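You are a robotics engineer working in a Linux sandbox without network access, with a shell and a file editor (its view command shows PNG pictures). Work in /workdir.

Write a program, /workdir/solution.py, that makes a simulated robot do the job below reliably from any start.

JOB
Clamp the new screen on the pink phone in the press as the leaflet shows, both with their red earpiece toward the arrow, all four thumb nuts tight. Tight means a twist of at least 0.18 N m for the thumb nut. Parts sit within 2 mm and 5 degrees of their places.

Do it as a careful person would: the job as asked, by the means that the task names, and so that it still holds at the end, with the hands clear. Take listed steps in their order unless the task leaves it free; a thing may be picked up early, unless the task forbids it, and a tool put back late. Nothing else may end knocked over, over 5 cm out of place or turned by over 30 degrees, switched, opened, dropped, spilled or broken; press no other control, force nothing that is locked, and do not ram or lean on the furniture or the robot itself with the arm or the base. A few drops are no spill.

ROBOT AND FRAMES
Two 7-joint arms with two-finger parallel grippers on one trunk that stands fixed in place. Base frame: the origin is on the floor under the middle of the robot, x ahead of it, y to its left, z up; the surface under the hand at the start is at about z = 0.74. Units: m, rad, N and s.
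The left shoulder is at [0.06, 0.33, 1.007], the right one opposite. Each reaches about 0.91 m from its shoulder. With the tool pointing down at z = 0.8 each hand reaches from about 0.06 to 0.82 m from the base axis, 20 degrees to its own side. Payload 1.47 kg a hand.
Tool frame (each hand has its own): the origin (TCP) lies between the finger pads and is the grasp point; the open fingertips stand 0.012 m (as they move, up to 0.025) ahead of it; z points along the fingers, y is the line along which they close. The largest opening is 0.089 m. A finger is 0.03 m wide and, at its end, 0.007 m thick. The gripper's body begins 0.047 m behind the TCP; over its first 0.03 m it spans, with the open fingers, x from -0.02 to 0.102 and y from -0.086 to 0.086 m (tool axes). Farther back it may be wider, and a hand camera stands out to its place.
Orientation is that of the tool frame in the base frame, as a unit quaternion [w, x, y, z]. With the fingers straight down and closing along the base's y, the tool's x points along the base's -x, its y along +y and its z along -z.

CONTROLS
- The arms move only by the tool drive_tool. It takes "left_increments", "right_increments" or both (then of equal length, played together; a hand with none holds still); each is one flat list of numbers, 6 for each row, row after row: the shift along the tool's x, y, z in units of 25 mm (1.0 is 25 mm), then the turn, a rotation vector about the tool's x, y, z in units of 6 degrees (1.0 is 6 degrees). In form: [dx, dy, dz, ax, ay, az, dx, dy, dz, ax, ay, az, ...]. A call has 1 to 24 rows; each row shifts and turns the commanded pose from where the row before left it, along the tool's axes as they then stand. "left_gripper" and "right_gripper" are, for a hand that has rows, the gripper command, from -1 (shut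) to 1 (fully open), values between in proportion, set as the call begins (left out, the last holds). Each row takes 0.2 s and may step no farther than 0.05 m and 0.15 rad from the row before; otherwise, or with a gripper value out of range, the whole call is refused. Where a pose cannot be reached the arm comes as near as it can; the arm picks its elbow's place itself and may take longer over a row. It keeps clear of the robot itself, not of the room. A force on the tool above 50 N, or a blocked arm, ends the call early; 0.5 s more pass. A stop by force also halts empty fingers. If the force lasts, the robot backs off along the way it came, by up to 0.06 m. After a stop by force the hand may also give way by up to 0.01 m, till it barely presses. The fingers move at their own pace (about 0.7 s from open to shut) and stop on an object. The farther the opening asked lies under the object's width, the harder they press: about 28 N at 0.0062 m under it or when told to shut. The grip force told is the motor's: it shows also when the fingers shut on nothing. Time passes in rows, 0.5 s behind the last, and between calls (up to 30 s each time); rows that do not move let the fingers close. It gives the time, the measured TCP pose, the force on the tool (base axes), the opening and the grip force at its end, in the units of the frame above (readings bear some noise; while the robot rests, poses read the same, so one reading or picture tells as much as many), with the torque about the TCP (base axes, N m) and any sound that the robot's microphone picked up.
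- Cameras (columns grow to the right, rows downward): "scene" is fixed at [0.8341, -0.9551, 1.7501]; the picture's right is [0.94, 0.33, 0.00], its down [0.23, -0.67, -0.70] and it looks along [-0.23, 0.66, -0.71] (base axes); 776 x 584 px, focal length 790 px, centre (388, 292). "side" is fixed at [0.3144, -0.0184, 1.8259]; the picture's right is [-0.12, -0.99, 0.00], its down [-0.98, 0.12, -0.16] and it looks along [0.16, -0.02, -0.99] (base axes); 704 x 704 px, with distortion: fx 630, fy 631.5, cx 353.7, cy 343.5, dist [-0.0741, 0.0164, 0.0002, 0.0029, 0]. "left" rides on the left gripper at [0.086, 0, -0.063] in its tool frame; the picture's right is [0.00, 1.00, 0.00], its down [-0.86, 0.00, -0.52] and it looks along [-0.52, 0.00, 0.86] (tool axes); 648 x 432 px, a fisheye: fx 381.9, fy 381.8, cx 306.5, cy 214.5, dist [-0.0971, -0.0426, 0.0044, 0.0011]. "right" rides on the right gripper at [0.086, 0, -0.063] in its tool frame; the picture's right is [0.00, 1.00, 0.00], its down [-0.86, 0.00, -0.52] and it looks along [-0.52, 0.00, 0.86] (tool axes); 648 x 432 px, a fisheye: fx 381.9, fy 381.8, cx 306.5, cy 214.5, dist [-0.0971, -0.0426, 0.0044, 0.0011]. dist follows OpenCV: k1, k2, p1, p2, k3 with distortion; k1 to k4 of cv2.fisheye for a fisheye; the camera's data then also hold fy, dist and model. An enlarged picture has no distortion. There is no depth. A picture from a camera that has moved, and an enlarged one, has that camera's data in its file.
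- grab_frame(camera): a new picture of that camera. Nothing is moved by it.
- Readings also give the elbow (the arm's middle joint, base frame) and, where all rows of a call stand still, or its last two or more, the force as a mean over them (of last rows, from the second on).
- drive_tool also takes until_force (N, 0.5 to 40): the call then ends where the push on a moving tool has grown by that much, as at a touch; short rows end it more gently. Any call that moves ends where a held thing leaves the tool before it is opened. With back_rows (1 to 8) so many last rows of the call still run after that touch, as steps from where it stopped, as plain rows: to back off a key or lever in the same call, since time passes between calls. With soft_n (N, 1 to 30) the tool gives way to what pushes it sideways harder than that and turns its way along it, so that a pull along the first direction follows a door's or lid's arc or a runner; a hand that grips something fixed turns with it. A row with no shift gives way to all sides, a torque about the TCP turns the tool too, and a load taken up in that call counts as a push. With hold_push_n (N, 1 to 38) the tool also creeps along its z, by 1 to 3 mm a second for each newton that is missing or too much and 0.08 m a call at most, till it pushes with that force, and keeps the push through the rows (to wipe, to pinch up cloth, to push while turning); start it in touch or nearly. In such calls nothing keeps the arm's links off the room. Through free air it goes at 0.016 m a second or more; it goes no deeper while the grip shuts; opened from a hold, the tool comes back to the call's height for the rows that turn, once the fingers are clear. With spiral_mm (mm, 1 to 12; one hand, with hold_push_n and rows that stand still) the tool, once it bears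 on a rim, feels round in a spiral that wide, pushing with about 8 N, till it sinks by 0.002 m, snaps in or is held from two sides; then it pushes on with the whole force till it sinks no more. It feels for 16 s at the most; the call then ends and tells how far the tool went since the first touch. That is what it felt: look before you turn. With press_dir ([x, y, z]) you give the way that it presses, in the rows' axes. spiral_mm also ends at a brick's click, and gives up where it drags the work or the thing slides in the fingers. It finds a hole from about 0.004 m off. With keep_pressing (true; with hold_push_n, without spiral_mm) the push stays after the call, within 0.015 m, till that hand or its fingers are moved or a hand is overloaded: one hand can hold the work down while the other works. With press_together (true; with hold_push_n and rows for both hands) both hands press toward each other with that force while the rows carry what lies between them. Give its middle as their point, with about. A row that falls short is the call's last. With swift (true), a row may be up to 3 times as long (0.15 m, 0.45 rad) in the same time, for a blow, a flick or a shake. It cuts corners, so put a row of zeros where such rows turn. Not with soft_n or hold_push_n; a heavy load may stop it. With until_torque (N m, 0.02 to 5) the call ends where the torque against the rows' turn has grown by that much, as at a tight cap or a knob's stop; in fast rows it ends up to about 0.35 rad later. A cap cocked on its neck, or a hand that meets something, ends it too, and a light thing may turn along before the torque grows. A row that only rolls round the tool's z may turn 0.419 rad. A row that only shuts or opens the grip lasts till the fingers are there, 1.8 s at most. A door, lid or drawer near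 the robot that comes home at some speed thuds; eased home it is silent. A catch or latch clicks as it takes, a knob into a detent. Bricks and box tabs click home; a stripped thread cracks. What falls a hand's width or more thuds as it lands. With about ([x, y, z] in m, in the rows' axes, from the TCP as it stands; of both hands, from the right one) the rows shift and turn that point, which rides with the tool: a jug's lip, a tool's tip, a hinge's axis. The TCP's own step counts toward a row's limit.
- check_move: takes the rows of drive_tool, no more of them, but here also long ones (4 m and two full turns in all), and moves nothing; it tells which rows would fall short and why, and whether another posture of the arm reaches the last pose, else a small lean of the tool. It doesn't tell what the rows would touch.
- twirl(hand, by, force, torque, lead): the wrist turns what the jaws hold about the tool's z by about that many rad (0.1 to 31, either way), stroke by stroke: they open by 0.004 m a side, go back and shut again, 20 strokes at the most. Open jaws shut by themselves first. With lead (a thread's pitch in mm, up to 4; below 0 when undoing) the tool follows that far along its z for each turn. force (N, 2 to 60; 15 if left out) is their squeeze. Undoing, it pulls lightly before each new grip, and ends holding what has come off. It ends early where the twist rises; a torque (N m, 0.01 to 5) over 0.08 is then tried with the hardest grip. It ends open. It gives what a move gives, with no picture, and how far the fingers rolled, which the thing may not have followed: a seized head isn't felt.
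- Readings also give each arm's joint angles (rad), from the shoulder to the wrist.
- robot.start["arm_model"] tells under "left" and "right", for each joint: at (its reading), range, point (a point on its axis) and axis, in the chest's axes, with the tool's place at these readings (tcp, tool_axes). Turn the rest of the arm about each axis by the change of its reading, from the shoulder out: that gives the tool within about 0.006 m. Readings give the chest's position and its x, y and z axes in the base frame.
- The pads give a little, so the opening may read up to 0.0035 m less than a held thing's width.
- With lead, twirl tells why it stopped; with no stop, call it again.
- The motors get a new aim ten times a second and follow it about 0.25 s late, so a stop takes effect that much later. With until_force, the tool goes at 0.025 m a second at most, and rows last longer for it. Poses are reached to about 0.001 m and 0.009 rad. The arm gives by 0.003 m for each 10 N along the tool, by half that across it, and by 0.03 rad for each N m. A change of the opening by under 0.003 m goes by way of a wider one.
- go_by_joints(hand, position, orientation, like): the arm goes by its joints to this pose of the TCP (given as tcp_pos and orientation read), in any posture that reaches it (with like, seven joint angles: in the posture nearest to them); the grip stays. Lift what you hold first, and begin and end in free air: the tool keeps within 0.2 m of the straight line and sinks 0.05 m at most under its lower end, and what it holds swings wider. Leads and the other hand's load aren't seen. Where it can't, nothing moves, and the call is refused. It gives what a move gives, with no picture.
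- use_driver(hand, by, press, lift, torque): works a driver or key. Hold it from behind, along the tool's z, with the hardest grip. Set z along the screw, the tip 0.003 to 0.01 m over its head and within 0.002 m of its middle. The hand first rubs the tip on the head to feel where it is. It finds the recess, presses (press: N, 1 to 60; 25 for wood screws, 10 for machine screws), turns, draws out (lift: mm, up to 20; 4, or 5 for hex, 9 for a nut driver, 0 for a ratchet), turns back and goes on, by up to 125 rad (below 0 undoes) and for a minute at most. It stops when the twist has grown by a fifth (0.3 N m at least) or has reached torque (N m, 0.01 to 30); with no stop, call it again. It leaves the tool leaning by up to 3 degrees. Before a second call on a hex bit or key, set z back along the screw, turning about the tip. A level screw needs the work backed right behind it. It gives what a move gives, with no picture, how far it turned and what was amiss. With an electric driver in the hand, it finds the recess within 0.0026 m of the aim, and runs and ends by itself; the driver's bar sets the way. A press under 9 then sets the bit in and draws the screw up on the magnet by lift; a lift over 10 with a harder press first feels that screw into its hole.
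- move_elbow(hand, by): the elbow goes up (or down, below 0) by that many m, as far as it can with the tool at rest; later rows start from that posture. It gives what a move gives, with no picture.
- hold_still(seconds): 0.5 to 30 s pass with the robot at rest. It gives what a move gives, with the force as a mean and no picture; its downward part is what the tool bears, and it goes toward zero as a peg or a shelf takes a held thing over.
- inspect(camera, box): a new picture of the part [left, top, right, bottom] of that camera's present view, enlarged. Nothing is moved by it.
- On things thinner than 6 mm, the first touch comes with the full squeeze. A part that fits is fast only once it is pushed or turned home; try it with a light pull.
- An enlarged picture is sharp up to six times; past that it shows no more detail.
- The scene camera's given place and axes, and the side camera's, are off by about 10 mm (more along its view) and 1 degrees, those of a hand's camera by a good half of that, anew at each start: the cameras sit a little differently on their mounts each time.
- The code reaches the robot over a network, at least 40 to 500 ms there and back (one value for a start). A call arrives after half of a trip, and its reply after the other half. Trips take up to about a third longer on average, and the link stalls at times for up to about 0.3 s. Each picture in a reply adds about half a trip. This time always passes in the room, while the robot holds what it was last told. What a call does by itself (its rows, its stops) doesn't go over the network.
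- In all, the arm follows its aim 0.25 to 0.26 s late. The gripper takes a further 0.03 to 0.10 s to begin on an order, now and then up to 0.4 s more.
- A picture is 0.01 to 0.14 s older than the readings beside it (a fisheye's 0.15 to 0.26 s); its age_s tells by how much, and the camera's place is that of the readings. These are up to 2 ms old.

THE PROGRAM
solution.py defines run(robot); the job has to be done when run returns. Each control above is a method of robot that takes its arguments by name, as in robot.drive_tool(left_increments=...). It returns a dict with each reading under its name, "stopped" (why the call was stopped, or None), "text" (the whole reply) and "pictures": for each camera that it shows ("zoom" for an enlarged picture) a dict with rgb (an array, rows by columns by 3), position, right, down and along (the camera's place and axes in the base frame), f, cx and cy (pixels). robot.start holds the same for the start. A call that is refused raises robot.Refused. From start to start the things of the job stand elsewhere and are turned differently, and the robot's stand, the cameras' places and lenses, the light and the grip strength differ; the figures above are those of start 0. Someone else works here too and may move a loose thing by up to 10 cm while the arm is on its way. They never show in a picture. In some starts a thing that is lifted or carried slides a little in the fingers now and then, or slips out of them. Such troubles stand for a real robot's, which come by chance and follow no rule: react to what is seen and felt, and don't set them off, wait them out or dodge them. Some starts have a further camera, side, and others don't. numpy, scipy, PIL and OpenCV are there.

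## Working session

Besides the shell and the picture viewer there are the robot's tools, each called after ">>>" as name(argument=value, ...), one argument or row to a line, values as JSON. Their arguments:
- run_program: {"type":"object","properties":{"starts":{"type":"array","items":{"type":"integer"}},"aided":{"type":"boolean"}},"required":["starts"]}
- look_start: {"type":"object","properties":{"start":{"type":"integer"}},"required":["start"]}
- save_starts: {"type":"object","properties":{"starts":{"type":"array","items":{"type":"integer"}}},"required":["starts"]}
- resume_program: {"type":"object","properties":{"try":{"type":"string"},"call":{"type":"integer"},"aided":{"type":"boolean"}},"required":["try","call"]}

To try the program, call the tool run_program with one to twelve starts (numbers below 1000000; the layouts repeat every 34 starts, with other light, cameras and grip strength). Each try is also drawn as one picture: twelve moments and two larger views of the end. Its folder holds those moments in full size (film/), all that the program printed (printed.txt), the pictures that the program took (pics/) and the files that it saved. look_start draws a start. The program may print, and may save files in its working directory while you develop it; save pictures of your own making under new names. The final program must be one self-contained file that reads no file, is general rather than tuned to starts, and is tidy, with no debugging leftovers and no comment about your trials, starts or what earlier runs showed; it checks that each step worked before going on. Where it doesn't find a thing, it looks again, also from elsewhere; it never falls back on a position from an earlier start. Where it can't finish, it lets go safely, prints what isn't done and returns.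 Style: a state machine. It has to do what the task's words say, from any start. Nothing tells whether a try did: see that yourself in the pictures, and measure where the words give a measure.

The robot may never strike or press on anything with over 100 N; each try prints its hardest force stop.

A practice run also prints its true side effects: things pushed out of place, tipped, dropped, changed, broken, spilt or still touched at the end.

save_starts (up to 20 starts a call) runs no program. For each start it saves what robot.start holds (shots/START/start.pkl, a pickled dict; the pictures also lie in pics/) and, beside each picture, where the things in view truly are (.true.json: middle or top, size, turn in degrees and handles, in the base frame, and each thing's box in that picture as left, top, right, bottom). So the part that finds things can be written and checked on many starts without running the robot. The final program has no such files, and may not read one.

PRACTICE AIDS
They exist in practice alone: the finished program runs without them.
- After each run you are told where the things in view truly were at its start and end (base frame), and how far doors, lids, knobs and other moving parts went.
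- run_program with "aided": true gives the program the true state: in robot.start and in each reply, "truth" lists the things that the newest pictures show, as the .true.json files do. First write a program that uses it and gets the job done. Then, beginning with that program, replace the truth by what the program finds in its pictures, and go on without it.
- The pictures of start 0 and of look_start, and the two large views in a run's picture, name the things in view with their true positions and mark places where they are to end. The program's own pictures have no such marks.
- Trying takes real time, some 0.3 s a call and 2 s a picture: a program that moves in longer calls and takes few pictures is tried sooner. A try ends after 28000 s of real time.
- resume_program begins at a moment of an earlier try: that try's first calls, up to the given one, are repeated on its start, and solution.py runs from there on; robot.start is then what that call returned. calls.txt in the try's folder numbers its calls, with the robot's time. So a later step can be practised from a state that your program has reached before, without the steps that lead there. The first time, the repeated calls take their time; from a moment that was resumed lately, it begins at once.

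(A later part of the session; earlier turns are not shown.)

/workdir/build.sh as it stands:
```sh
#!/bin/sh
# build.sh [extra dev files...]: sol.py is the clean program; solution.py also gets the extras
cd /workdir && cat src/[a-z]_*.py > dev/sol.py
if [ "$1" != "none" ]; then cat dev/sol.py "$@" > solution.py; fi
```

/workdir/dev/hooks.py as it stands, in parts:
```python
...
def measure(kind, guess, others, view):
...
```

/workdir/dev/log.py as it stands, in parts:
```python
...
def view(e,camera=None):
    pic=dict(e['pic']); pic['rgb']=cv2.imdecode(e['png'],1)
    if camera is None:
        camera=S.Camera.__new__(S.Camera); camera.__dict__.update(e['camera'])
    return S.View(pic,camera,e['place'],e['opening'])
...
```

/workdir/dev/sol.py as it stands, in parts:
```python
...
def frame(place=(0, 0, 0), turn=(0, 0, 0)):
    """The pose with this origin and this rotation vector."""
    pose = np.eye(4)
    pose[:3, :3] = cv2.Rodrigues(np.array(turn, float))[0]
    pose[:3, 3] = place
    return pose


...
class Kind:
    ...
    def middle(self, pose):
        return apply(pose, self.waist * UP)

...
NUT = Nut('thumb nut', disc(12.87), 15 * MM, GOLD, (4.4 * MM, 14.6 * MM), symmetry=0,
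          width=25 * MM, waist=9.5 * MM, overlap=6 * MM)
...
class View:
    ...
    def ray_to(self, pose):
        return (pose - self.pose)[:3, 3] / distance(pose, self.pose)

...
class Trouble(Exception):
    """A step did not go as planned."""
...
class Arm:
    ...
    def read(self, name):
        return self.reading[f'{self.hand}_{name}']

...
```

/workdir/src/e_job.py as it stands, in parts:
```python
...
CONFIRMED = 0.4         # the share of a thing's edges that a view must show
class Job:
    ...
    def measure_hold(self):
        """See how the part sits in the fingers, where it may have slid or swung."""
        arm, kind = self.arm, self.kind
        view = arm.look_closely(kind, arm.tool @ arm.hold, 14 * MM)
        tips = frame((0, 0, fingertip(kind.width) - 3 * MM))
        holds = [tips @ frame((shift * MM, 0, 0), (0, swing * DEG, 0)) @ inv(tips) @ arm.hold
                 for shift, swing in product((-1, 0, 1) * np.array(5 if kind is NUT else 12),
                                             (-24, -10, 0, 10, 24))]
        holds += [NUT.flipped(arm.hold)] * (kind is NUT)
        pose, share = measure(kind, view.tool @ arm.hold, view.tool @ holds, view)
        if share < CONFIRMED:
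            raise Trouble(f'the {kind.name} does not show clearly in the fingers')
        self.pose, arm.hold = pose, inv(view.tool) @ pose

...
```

>>> resume_program(
  try="013_start12",
  call=210,
  aided=true,
)

```text
start 12: the program ran to its end; ended at 403 s after 12 calls; force stops 0; side effects: none; picture: runs/015_start12/film.png
truly, at the start (base frame, m): green silicone pad middle [0.523, 0.354, 0.755], turned -90.0 degrees; open pink phone middle [0.615, 0.357, 0.757], turned -85.0 degrees; new screen middle [0.431, 0.352, 0.754], turned -90.0 degrees; yellow foam pad middle [0.555, -0.165, 0.757], turned -94.0 degrees; pressure plate middle [0.523, -0.366, 0.761], turned 5.0 degrees; thumb nut middle [0.66, -0.287, 0.753], turned -78.0 degrees; thumb nut middle [0.542, 0.079, 0.747], turned -142.0 degrees; thumb nut middle [0.522, -0.003, 0.747], turned 81.0 degrees; thumb nut middle [0.651, -0.044, 0.747], turned -86.0 degrees; square parts board middle [0.635, -0.214, 0.746], turned -96.0 degrees; long parts board middle [0.523, 0.354, 0.746], turned -88.0 degrees
truly, at the end (base frame, m): green silicone pad middle [0.631, 0.095, 0.754], turned 90.0 degrees; open pink phone middle [0.63, 0.095, 0.761], turned -90.0 degrees; new screen middle [0.63, 0.095, 0.766], turned -90.0 degrees; yellow foam pad middle [0.63, 0.095, 0.772], turned -90.0 degrees; pressure plate middle [0.63, 0.095, 0.793], turned 90.0 degrees; thumb nut middle [0.66, -0.287, 0.753], turned -78.0 degrees; thumb nut middle [0.542, 0.079, 0.747], turned -142.0 degrees; thumb nut middle [0.522, -0.003, 0.747], turned 81.0 degrees; thumb nut middle [0.651, -0.044, 0.747], turned -86.0 degrees; leaflet middle [0.83, 0.217, 0.873], turned -90.0 degrees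; long parts board middle [0.523, 0.354, 0.746], turned -88.0 degrees; headphone jack middle [0.552, 0.728, 0.756], turned -91.0 degrees; earpiece middle [0.614, 0.728, 0.756], turned -91.0 degrees; fingerprint reader middle [0.676, 0.728, 0.755], turned -92.0 degrees; square parts board middle [0.635, -0.214, 0.746], turned -96.0 degrees; selfie camera middle [0.738, 0.728, 0.756], turned -91.0 degrees
```

>>> resume_program(
  try="013_start16",
  call=435,
  aided=true,
)

```text
start 16: the program ran to its end; ended at 1437 s after 110 calls; force stops 0; side effects: none; picture: runs/016_start16/film.png
truly, at the start (base frame, m): green silicone pad middle [0.623, 0.351, 0.755], turned -78.0 degrees; open pink phone middle [0.712, 0.373, 0.757], turned -72.0 degrees; new screen middle [0.534, 0.329, 0.754], turned -78.0 degrees; yellow foam pad middle [0.544, -0.126, 0.757], turned -77.0 degrees; pressure plate middle [0.698, -0.093, 0.77], turned 100.0 degrees; thumb nut middle [0.652, -0.384, 0.747], turned -41.0 degrees; thumb nut middle [0.738, -0.356, 0.747], turned -11.0 degrees; thumb nut middle [0.808, 0.101, 0.747], turned 4.0 degrees; thumb nut middle [0.613, -0.164, 0.753], turned 12.0 degrees; square parts board middle [0.635, -0.15, 0.746], turned -80.0 degrees; long parts board middle [0.623, 0.351, 0.746], turned -76.0 degrees
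truly, at the end (base frame, m): green silicone pad middle [0.68, 0.095, 0.754], turned -90.0 degrees; open pink phone middle [0.68, 0.095, 0.761], turned -90.0 degrees; new screen middle [0.68, 0.095, 0.766], turned -90.0 degrees; yellow foam pad middle [0.68, 0.095, 0.772], turned -90.0 degrees; pressure plate middle [0.68, 0.095, 0.793], turned 90.0 degrees; thumb nut middle [0.636, 0.043, 0.792], turned -18.0 degrees; thumb nut middle [0.636, 0.147, 0.792], turned 161.0 degrees; thumb nut middle [0.724, 0.043, 0.792], turned 114.0 degrees; thumb nut middle [0.724, 0.147, 0.792], turned -21.0 degrees; leaflet middle [0.952, 0.138, 0.873], turned -88.0 degrees; square parts board middle [0.635, -0.15, 0.746], turned -80.0 degrees; long parts board middle [0.623, 0.351, 0.746], turned -76.0 degrees
real 1091s calls 110
```

>>> resume_program(
  try="013_start4",
  call=375,
  aided=true,
)

```text
start 4: the program ran to its end; ended at 1620 s after 227 calls; force stops 0; side effects: none; picture: runs/017_start4/film.png
truly, at the start (base frame, m): green silicone pad middle [0.599, 0.353, 0.755], turned -74.0 degrees; open pink phone middle [0.687, 0.381, 0.757], turned -68.0 degrees; new screen middle [0.511, 0.326, 0.754], turned -74.0 degrees; yellow foam pad middle [0.535, -0.13, 0.757], turned -88.0 degrees; pressure plate middle [0.672, -0.13, 0.77], turned -87.0 degrees; thumb nut middle [0.735, -0.248, 0.753], turned 170.0 degrees; thumb nut middle [0.47, -0.372, 0.747], turned 153.0 degrees; thumb nut middle [0.876, -0.148, 0.747], turned 89.0 degrees; thumb nut middle [0.763, -0.341, 0.747], turned 156.0 degrees; long parts board middle [0.599, 0.353, 0.746], turned -72.0 degrees; square parts board middle [0.62, -0.17, 0.746], turned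 -90.0 degrees; leaflet middle [0.869, 0.095, 0.873], turned -90.0 degrees
truly, at the end (base frame, m): green silicone pad middle [0.581, 0.095, 0.754], turned -90.0 degrees; open pink phone middle [0.58, 0.095, 0.761], turned -90.0 degrees; new screen middle [0.581, 0.095, 0.766], turned -90.0 degrees; yellow foam pad middle [0.58, 0.095, 0.772], turned -90.0 degrees; pressure plate middle [0.58, 0.095, 0.793], turned -90.0 degrees; thumb nut middle [0.624, 0.043, 0.791], turned -112.0 degrees; thumb nut middle [0.536, 0.043, 0.791], turned 165.0 degrees; thumb nut middle [0.536, 0.147, 0.791], turned 35.0 degrees; thumb nut middle [0.624, 0.147, 0.791], turned -137.0 degrees; long parts board middle [0.599, 0.353, 0.746], turned -72.0 degrees; earpiece middle [0.564, 0.728, 0.756], turned -91.0 degrees; headphone jack middle [0.502, 0.728, 0.756], turned -91.0 degrees; fingerprint reader middle [0.626, 0.728, 0.755], turned -92.0 degrees; selfie camera middle [0.688, 0.728, 0.756], turned -91.0 degrees; narrow parts board middle [0.595, 0.79, 0.746], turned -90.0 degrees; square parts board middle [0.62, -0.17, 0.746], turned -90.0 degrees
a thumb nut holds 0.30 N m
a thumb nut holds 0.33 N m
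a thumb nut holds 0.36 N m
a thumb nut holds 0.31 N m
real 1255s calls 176
SECOND ROUND
a thumb nut holds 0.28 N m
a thumb nut holds 0.29 N m
a thumb nut holds 0.30 N m
a thumb nut holds 0.31 N m
real 1335s calls 227
```

```bash
cd /workdir; ls runs | tail -4; cat runs/015*/trace.txt | cut -c1-330; cat runs/016*/trace.txt | grep -v settle | cut -c1-230
```

```text
014_start11
015_start12
016_start16
017_start4
   measure #56 [630.13  96.07 779.47] y89.9 t0.1 share 0.56 1s err [ 0.12  0.1  -0.53] truth y90.0 t0 hold [ 0.22  0.04 18.87] lean 3
  gap 0.003565907735578411
      call 3 drive_tool {'hold_push_n': 6, 'soft_n': 1.5} [] [0.63, 0.0948, 0.8243] F [1.2, -0.8, 4.0] T [-0.01, 0.19, 0.0] w 0.0257
   measure #57 [630.27  96.13 779.49] y89.9 t0.1 share 0.56 1s err [ 0.24  0.16 -0.51] truth y90.0 t0 hold [ 0.31  0.01 18.86] lean 3
  gap 0.0035874933663181396
      call 6 drive_tool {'hold_push_n': 6, 'spiral_mm': 3} ['the right tool went since the first touch: [0.0004, -0.0002, -0.004]', 'stopped in row 8 (right hand): it sank and bears again, or is held from two sides; the commanded pose is now the measured one'] [0.6301, 0.0945, 0.8204] F [-0.6, -0.7, 1.2] T [0.08, 0.05, -0.01] w 
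   measure #58 [630.92  95.94 775.63] y89.9 t0.6 share 0.57 1s err [-0.24  1.01 -0.38] truth y90.0 t1 hold [ 0.56  0.01 18.83] lean 3
  gap -0.000282454523718223
[c10 238s/401s] CHECK pressure plate right
   measure #59 [630.65  95.75 775.51] y90.0 t0.1 share 0.56 1s err [ 0.63  0.78 -0.49] truth y90.0 t0 
the pressure plate is in place
   miss [ 0.93 -0.47 -0.4 ] y-0.0 t0.1
[c0 683s/982s] NEXT_PART thumb nut right
[c0 683s/982s] FIND thumb nut right
   found [ 734.   -412.    743.03] y0.0 t0.0
[c0 683s/982s] APPROACH thumb nut right
   measure #102 [ 741.81 -410.35  754.57] y107.7 t90.5 share 0.89 5s err [ 0.76 -0.92  2.51] truth y110.0 t90 
   measure #104 [ 740.86 -410.55  753.45] y116.5 t89.3 share 0.89 5s err [-0.17 -1.17  1.54] truth y110.0 t90 
   grasp right [ 721.75 -420.91  770.63] y3.8 t119.5 lean 59 hold [-9.   -0.   19.08] lean -30 stretch 0.465
[c10 717s/1008s] GRASP thumb nut right
   tool [ 674.  -443.8  809.7] y3.8 t119.6 w 0.0253 j [-1.377, 1.216, 1.206, 2.135, 0.344, -0.176, -1.487]
[c18 732s/1029s] CARRY thumb nut right
   measure #106 [ 693.6  -433.58  791.19] y-79.8 t88.4 share 0.97 0s err [-0.44 -1.17  1.4 ] truth y110.0 t90 hold [-9.55  0.21 19.99] lean -29
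[c20 736s/1030s] SET_ASIDE thumb nut right
      call 22 drive_tool {'until_force': 4} ['TOUCH'] [0.444, -0.1775, 0.7681] F [-0.2, -0.3, 0.8] T [0.01, 0.01, 0.01] w 0.0246
   lower gap 0.0 [ 432.39 -180.93  742.  ] y-145.6 t13.7 tool [ 444.  -177.5  768.1] y14.9 t165.2 j [-0.124, 0.382, 0.496, 2.204, -0.199, 0.869, 0.253]
[c24 749s/1042s] APPROACH thumb nut right
   measure #108 [ 431.6  -180.01  739.79] y13.8 t1.8 share 0.89 1s err [-0.42 -0.25  0.29] truth y126.0 t0 
   grasp left [ 431.53 -180.59  768.86] y-70.0 t180.0 lean 0 hold [ 0.    0.   19.08] lean 0 stretch 0.556
[c31 765s/1057s] GRASP thumb nut left
   tool [ 431.4 -181.1  794. ] y-70.2 t179.7 w 0.0241 j [0.531, 0.834, 0.56, 1.459, -0.483, 0.993, -0.016]
[c39 777s/1072s] CARRY thumb nut left
   measure #110 [ 430.61 -180.41  764.15] y-2.9 t0.5 share 0.86 1s err [-1.4   0.65 -1.35] truth y132.0 t1 hold [-0.99  0.39 20.06] lean -1
[c41 780s/1074s] SEAT thumb nut left
   measure #111 [638.54 146.96 806.38] y57.6 t0.2 share 0.84 4s err [ 2.54 -1.01  1.88] truth y-165.0 t0 hold [ 2.58  0.2  16.71] lean -0
      call 45 drive_tool {'until_force': 4} ['TOUCH'] [0.6341, 0.1472, 0.8188] F [-0.8, 0.4, -0.8] T [0.0, -0.04, -0.01] w 0.0241
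   measure #112 [636.22 146.63 789.93] y57.4 t0.1 share 0.82 5s err [ 0.2  -0.37  0.43] truth y-163.0 t0 hold [ 2.26  0.37 19.36] lean -1
   lower gap -0.2 [636.17 146.64 789.82] y57.3 t0.1 tool [634.1 147.2 818.7] y-5.3 t179.5 j [0.054, 0.635, 0.312, 1.623, -0.227, 0.927, 0.356]
   tool [634.1 147.2 818.7] y-5.3 t179.5 w 0.0241 j [0.054, 0.635, 0.312, 1.623, -0.227, 0.927, 0.356]
[c48 811s/1094s] START_NUT thumb nut left
      call 49 drive_tool {'hold_push_n': 5} [] [0.6341, 0.1472, 0.8187] F [-0.2, -1.4, 2.9] T [0.0, -0.03, 0.0] w 0.0241
      call 50 drive_tool {'hold_push_n': 4} [] [0.6346, 0.1481, 0.8186] F [-1.8, -0.6, 3.9] T [0.0, 0.08, 0.04] w 0.0241
      call 51 drive_tool {'until_force': 7} ['TOUCH'] [0.6346, 0.1481, 0.8186] F [0.9, -0.6, 0.3] T [0.0, -0.01, -0.01] w 0.0241
[c53 817s/1102s] RUN_DOWN thumb nut left
      call 58 twirl {'by': 31.0, 'torque': 0.06} ['fingers rolled: 18.85', 'strokes: 7'] [0.6359, 0.1471, 0.8176] F [0.0, -1.2, 0.0] T [0.03, 0.01, -0.02] w 0.039
      call 59 twirl {'by': 12.521646291071125, 'torque': 0.06} ['fingers rolled: 12.514', 'strokes: 5'] [0.6359, 0.1473, 0.8163] F [-0.2, -0.8, 0.4] T [-0.01, 0.02, 0.01] w 0.039
   tool [635.5 148.2 875.9] y164.7 t179.4 w 0.034 j [-0.253, 0.654, 0.726, 1.567, -0.463, 1.094, -2.827]
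[c61 917s/1225s] CHECK thumb nut left
   measure #113 [636.75 147.29 783.8 ] y57.5 t1.2 share 0.98 1s err [ 0.6   0.31 -0.7 ] truth y161.0 t0 
the thumb nut is in place
   miss [ 0.55 -0.35 -6.24] y-2.3 t1.2
[c63 920s/1226s] NEXT_PART thumb nut left
[c63 920s/1226s] FIND thumb nut left
   found [780.    66.   743.03] y0.0 t0.0
[c63 920s/1226s] APPROACH thumb nut left
   measure #116 [806.95 100.32 737.64] y4.4 t0.0 share 0.91 1s err [-1.05 -0.67 -1.86] truth y4.0 t0 
   grasp left [801.19 102.49 769.23] y-20.0 t160.0 lean 20 hold [-0.6   0.   20.74] lean 20 stretch 0.620
[c72 941s/1246s] GRASP thumb nut left
   tool [789.8 106.1 809.5] y-20.0 t160.1 w 0.0241 j [0.227, 0.993, 0.108, 1.115, -0.099, 0.691, -0.014]
[c81 952s/1267s] CARRY thumb nut left
   measure #118 [795.37 103.72 778.63] y11.1 t1.8 share 0.71 4s err [-0.41 -0.18 -0.87] truth y3.0 t0 hold [-1.49  0.34 22.1 ] lean 21
[c83 959s/1268s] SEAT thumb nut left
   measure #119 [725.06  41.47 803.51] y31.9 t1.0 share 0.74 4s err [-0.07 -0.51 -1.  ] truth y22.0 t2 hold [-0.89  0.38 21.67] lean 20
   measure #120 [723.83  42.27 793.62] y28.8 t0.6 share 0.73 3s err [-0.22 -0.67  0.12] truth y19.0 t1 hold [-0.67  0.4  21.5 ] lean 20
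   lower gap -0.6 [723.69  42.43 789.41] y28.8 t0.6 tool [716.8  43.  819.3] y-3.9 t159.6 j [0.496, 0.801, -0.075, 1.422, -0.164, 0.6, 0.508]
   tool [716.8  43.  819.3] y-3.9 t159.6 w 0.0241 j [0.496, 0.801, -0.075, 1.422, -0.164, 0.6, 0.508]
[c92 986s/1291s] START_NUT thumb nut left
      call 93 drive_tool {'hold_push_n': 5} [] [0.7168, 0.043, 0.8193] F [-0.9, -1.4, 4.3] T [-0.08, 0.12, -0.03] w 0.0241
      call 94 drive_tool {'hold_push_n': 4} [] [0.7183, 0.0473, 0.8193] F [0.3, -1.2, 3.0] T [-0.05, 0.02, 0.0] w 0.0241
      call 95 drive_tool {'until_force': 7} ['TOUCH'] [0.7183, 0.0472, 0.8193] F [0.3, -1.4, 0.4] T [-0.02, -0.01, -0.02] w 0.0241
[c97 993s/1298s] RUN_DOWN thumb nut left
      call 105 twirl {'by': 29.55547321177399, 'torque': 0.06} ['fingers rolled: 18.675', 'strokes: 7'] [0.7234, 0.0438, 0.8174] F [0.0, 0.0, 0.0] T [0.03, -0.01, 0.01] w 0.0392
      call 106 twirl {'by': 10.880473211773989, 'torque': 0.06} ['fingers rolled: 10.873', 'strokes: 6'] [0.7235, 0.0441, 0.8167] F [-0.1, -0.7, -0.1] T [0.01, -0.05, 0.02] w 0.0374
   tool [721.6  45.3 876.6] y-97.5 t177.0 w 0.0345 j [0.312, 1.084, 0.25, 0.663, -0.202, 1.365, -1.237]
[c108 1088s/1435s] CHECK thumb nut left
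   measure #121 [723.69  44.07 783.99] y73.1 t2.5 share 0.88 1s err [-0.43  0.77 -0.51] truth y114.0 t0 
the thumb nut is in place
   miss [ 0.57  1.26 -6.04] y43.2 t2.5
real 1091s calls 110
```

```bash
cd /workdir && cat runs/017*/trace.txt | grep -v settle | cut -c1-200
```

```text
[c0 663s/976s] NEXT_PART thumb nut left
[c0 663s/976s] FIND thumb nut left
   found [ 870.   -152.    742.84] y0.0 t0.0
[c0 663s/976s] APPROACH thumb nut left
   measure #96 [ 875.68 -147.53  739.22] y0.2 t0.5 share 0.94 1s err [-0.38  0.44 -0.28] truth y89.0 t0 
   grasp right [ 867.68 -156.92  766.74] y50.0 t120.0 lean 60 hold [-9.    0.   19.08] lean 60 stretch 0.624
[c6 678s/993s] GRASP thumb nut right
   tool [ 834.6 -196.   804. ] y50.6 t119.7 w 0.0256 j [-0.4, 1.199, 0.775, 1.269, 0.719, 0.312, -1.789]
[c15 690s/1011s] CARRY thumb nut right
   measure #98 [ 844.06 -183.94  776.03] y-4.3 t11.8 share 0.87 3s err [ 0.86  1.55 -2.63] truth y88.0 t1 hold [-9.49 -0.15 21.24] lean 50
[c17 696s/1012s] SET_ASIDE thumb nut right
      call 20 drive_tool {'until_force': 4} ['TOUCH'] [0.4038, -0.1514, 0.7693] F [-0.8, 0.6, -0.1] T [-0.03, -0.02, -0.01] w 0.0256
   lower gap 0.0 [ 409.78 -159.51  738.9 ] y-114.6 t6.4 tool [ 403.8 -151.4  769.3] y-59.5 t130.2 j [2.232, 1.34, -1.251, 2.347, 0.66, 0.866, 1.494]
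[c22 711s/1031s] APPROACH thumb nut right
   measure #100 [ 407.36 -157.43  740.36] y-2.5 t0.4 share 0.95 1s err [0.41 0.57 0.86] truth y-22.0 t0 
   grasp right [ 407.43 -157.43  768.94] y30.0 t180.0 lean 0 hold [ 0.    0.   19.08] lean 0 stretch 0.312
[c27 721s/1040s] GRASP thumb nut right
   tool [ 406.8 -157.7  793.9] y30.3 t180.0 w 0.0257 j [2.442, -0.154, -2.009, 2.539, -0.269, 0.553, 0.133]
[c37 730s/1056s] CARRY thumb nut right
   measure #102 [ 406.15 -157.82  763.8 ] y-5.4 t0.7 share 0.96 1s err [-0.78 -0.89 -0.7 ] truth y-22.0 t1 hold [-0.68  0.07 20.5 ] lean 0
[c39 733s/1057s] SEAT thumb nut right
   measure #103 [536.77 146.98 804.  ] y19.2 t0.4 share 0.92 1s err [-0.19 -0.04 -0.5 ] truth y14.0 t0 hold [ 0.31  0.03 19.7 ] lean 0
   measure #104 [535.85 145.99 793.17] y30.4 t1.0 share 0.91 1s err [-0.29  0.   -0.34] truth y25.0 t0 hold [ 0.11  0.05 19.94] lean -0
      call 51 drive_tool {'until_force': 4} ['TOUCH'] [0.5356, 0.1461, 0.8189] F [-0.2, 0.3, 0.1] T [0.01, 0.02, 0.01] w 0.0241
   lower gap -0.4 [536.14 146.13 789.47] y30.5 t1.0 tool [535.6 146.1 818.9] y77.2 t179.1 j [1.147, 0.953, -0.597, 1.182, 0.513, 1.145, -0.799]
   tool [535.6 146.1 818.9] y77.2 t179.1 w 0.0241 j [1.147, 0.953, -0.597, 1.182, 0.513, 1.145, -0.799]
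[c51 751s/1074s] START_NUT thumb nut right
      call 52 drive_tool {'hold_push_n': 5} [] [0.5356, 0.1461, 0.8189] F [-0.7, -0.5, 3.5] T [0.0, 0.1, 0.03] w 0.0241
      call 53 drive_tool {'hold_push_n': 4} [] [0.5353, 0.1465, 0.8187] F [-2.4, -0.6, 3.8] T [-0.04, 0.03, 0.03] w 0.0241
      call 54 drive_tool {'until_force': 7} ['TOUCH'] [0.5353, 0.1465, 0.8188] F [-1.3, 0.1, -1.0] T [0.05, 0.05, 0.01] w 0.0241
[c56 758s/1081s] RUN_DOWN thumb nut right
      call 61 twirl {'by': 29.674286592069116, 'torque': 0.06} ['fingers rolled: 18.85', 'strokes: 7'] [0.5361, 0.147, 0.8166] F [-1.0, 0.4, 0.3] T [-0.01, 0.01, -0.02] w 0.0373
      call 62 twirl {'by': 10.824286592069114, 'torque': 0.06} ['fingers rolled: 10.821', 'strokes: 5'] [0.5358, 0.1472, 0.8142] F [-0.5, 0.5, 0.5] T [-0.01, -0.01, 0.02] w 0.0373
   tool [535.9 146.  873.2] y-36.4 t179.3 w 0.0346 j [0.831, 0.805, -0.072, 1.143, 0.049, 1.185, 1.396]
[c64 874s/1201s] CHECK thumb nut right
   measure #105 [535.27 147.36 783.82] y3.1 t0.6 share 0.95 1s err [-0.68  0.29 -0.68] truth y76.0 t0 
the thumb nut is in place
   miss [-0.1   0.82 -6.02] y-27.2 t0.6
[c66 876s/1203s] NEXT_PART thumb nut right
[c66 876s/1203s] TIGHTEN thumb nut right
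      call 72 twirl {'by': 25.0, 'torque': 0.06} ['fingers rolled: 6.615', 'strokes: 5', 'stopped: the twist at the wrist rose to the torque asked for'] [0.5359, 0.1466, 0.8137] F [-0.4, 0.0, 0.0] T [
      call 79 twirl {'by': 25.0, 'torque': 0.06} ['fingers rolled: 3.77', 'strokes: 5', 'stopped: the twist at the wrist rose to the torque asked for'] [0.624, 0.0431, 0.8136] F [-0.5, 0.0, 0.4] T [0.
      call 88 twirl {'by': 25.0, 'torque': 0.06} ['fingers rolled: 9.931', 'strokes: 6', 'stopped: the twist at the wrist rose to the torque asked for'] [0.6236, 0.1471, 0.812] F [-0.1, 0.1, 0.6] T [-
      call 95 twirl {'by': 25.0, 'torque': 0.06} ['fingers rolled: 4.259', 'strokes: 4', 'stopped: the twist at the wrist rose to the torque asked for'] [0.5361, 0.0428, 0.8135] F [-0.1, 0.0, 0.7] T [
      call 102 twirl {'by': 25.0, 'torque': 0.27} ['fingers rolled: 0.035', 'strokes: 2', 'stopped: the twist at the wrist rose to the torque asked for'] [0.5358, 0.1469, 0.8138] F [0.1, 0.5, 0.3] T [
      call 111 twirl {'by': 25.0, 'torque': 0.27} ['fingers rolled: 1.763', 'strokes: 3', 'stopped: the twist at the wrist rose to the torque asked for'] [0.6239, 0.0428, 0.8132] F [0.6, -0.5, 0.4] T 
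      call 118 twirl {'by': 25.0, 'torque': 0.27} ['fingers rolled: 0.733', 'strokes: 2', 'stopped: the twist at the wrist rose to the torque asked for'] [0.6241, 0.1467, 0.8136] F [1.1, 0.5, 0.9] T [
      call 125 twirl {'by': 25.0, 'torque': 0.27} ['fingers rolled: 0.942', 'strokes: 2', 'stopped: the twist at the wrist rose to the torque asked for'] [0.5361, 0.0428, 0.8133] F [0.2, 0.8, -0.3] T 
[c127 1174s/1484s] PROVE thumb nut left
      step T [0.14, -0.03, -0.15] j7 0.002 w 0.0251
      step T [0.1, -0.01, -0.12] j7 -0.047 w 0.025
      step T [0.0, 0.01, -0.11] j7 -0.087 w 0.0244
      step T [-0.14, 0.01, 0.15] j7 -0.134 w 0.0237
      step T [0.04, -0.04, 0.3] j7 -0.176 w 0.0244
a thumb nut holds 0.30 N m
      step T [0.07, 0.03, -0.04] j7 0.037 w 0.0256
      step T [0.09, -0.05, -0.09] j7 -0.009 w 0.0253
      step T [0.0, 0.08, -0.07] j7 -0.056 w 0.0253
      step T [-0.1, 0.03, -0.16] j7 -0.105 w 0.0244
      step T [-0.02, -0.04, 0.04] j7 -0.147 w 0.0239
      step T [-0.06, -0.01, 0.2] j7 -0.188 w 0.0239
      step T [-0.07, -0.08, 0.33] j7 -0.234 w 0.0246
a thumb nut holds 0.33 N m
      step T [-0.03, -0.03, 0.03] j7 0.016 w 0.0244
      step T [0.01, -0.04, 0.18] j7 -0.023 w 0.0238
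      step T [-0.01, 0.06, 0.36] j7 -0.065 w 0.0246
a thumb nut holds 0.36 N m
      step T [0.07, 0.02, -0.03] j7 0.054 w 0.0239
      step T [-0.05, 0.01, 0.25] j7 0.014 w 0.0239
      step T [0.14, 0.02, 0.31] j7 -0.031 w 0.0244
a thumb nut holds 0.31 N m
[c175 1252s/1545s] PARK thumb nut left
real 1255s calls 176
SECOND ROUND
[c176 1255s/1550s] PROVE thumb nut left
      step T [0.01, 0.02, -0.05] j7 0.021 w 0.0255
      step T [0.05, -0.04, -0.06] j7 -0.024 w 0.0248
      step T [0.17, -0.03, -0.19] j7 -0.072 w 0.0244
      step T [0.12, -0.03, 0.13] j7 -0.117 w 0.0242
      step T [0.05, -0.04, 0.26] j7 -0.161 w 0.0245
      step T [0.08, -0.1, 0.23] j7 -0.208 w 0.0247
      step T [0.07, -0.05, 0.28] j7 -0.255 w 0.025
a thumb nut holds 0.28 N m
      step T [-0.04, 0.04, 0.0] j7 0.045 w 0.0256
      step T [-0.14, 0.07, -0.02] j7 0.002 w 0.0256
      step T [-0.1, 0.01, -0.05] j7 -0.047 w 0.0252
      step T [-0.04, 0.06, -0.06] j7 -0.099 w 0.025
      step T [0.03, -0.01, -0.14] j7 -0.138 w 0.0244
      step T [0.02, -0.04, 0.04] j7 -0.178 w 0.0239
      step T [-0.1, -0.01, 0.29] j7 -0.22 w 0.0239
a thumb nut holds 0.29 N m
      step T [0.02, -0.05, -0.13] j7 0.021 w 0.0241
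      step T [0.04, -0.08, 0.14] j7 -0.019 w 0.0242
      step T [-0.04, -0.02, 0.3] j7 -0.054 w 0.0245
a thumb nut holds 0.30 N m
      step T [0.07, -0.04, -0.22] j7 0.059 w 0.0245
      step T [-0.11, 0.05, 0.12] j7 0.012 w 0.024
      step T [-0.09, 0.02, 0.31] j7 -0.028 w 0.0245
a thumb nut holds 0.31 N m
[c226 1331s/1616s] PARK thumb nut left
real 1335s calls 227
```

```bash
cd /workdir && python3 - <<'E'
p='src/e_job.py'; s=open(p).read()
a='''        pose, share = measure(kind, view.tool @ arm.hold, view.tool @ holds, view)
        if share < CONFIRMED:
            raise Trouble(f'the {kind.name} does not show clearly in the fingers')
'''
b='''        guess = view.tool @ arm.hold
        pose, share = measure(kind, guess, view.tool @ holds, view)
        if share < CONFIRMED:
            raise Trouble(f'the {kind.name} does not show clearly in the fingers')
        if kind is NUT:     # its distance shows poorly, so the former estimate counts half
            ray = view.ray_to(pose)
            pose = frame(ray * (ray @ (NUT.middle(guess) - NUT.middle(pose))) / 2) @ pose
'''
assert a in s
open(p,'w').write(s.replace(a,b))
E
./build.sh dev/hooks.py; python3 -c "import solution"; mkdir -p src_v3 && cp src/*.py src_v3/
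```

```text
(no output)
```

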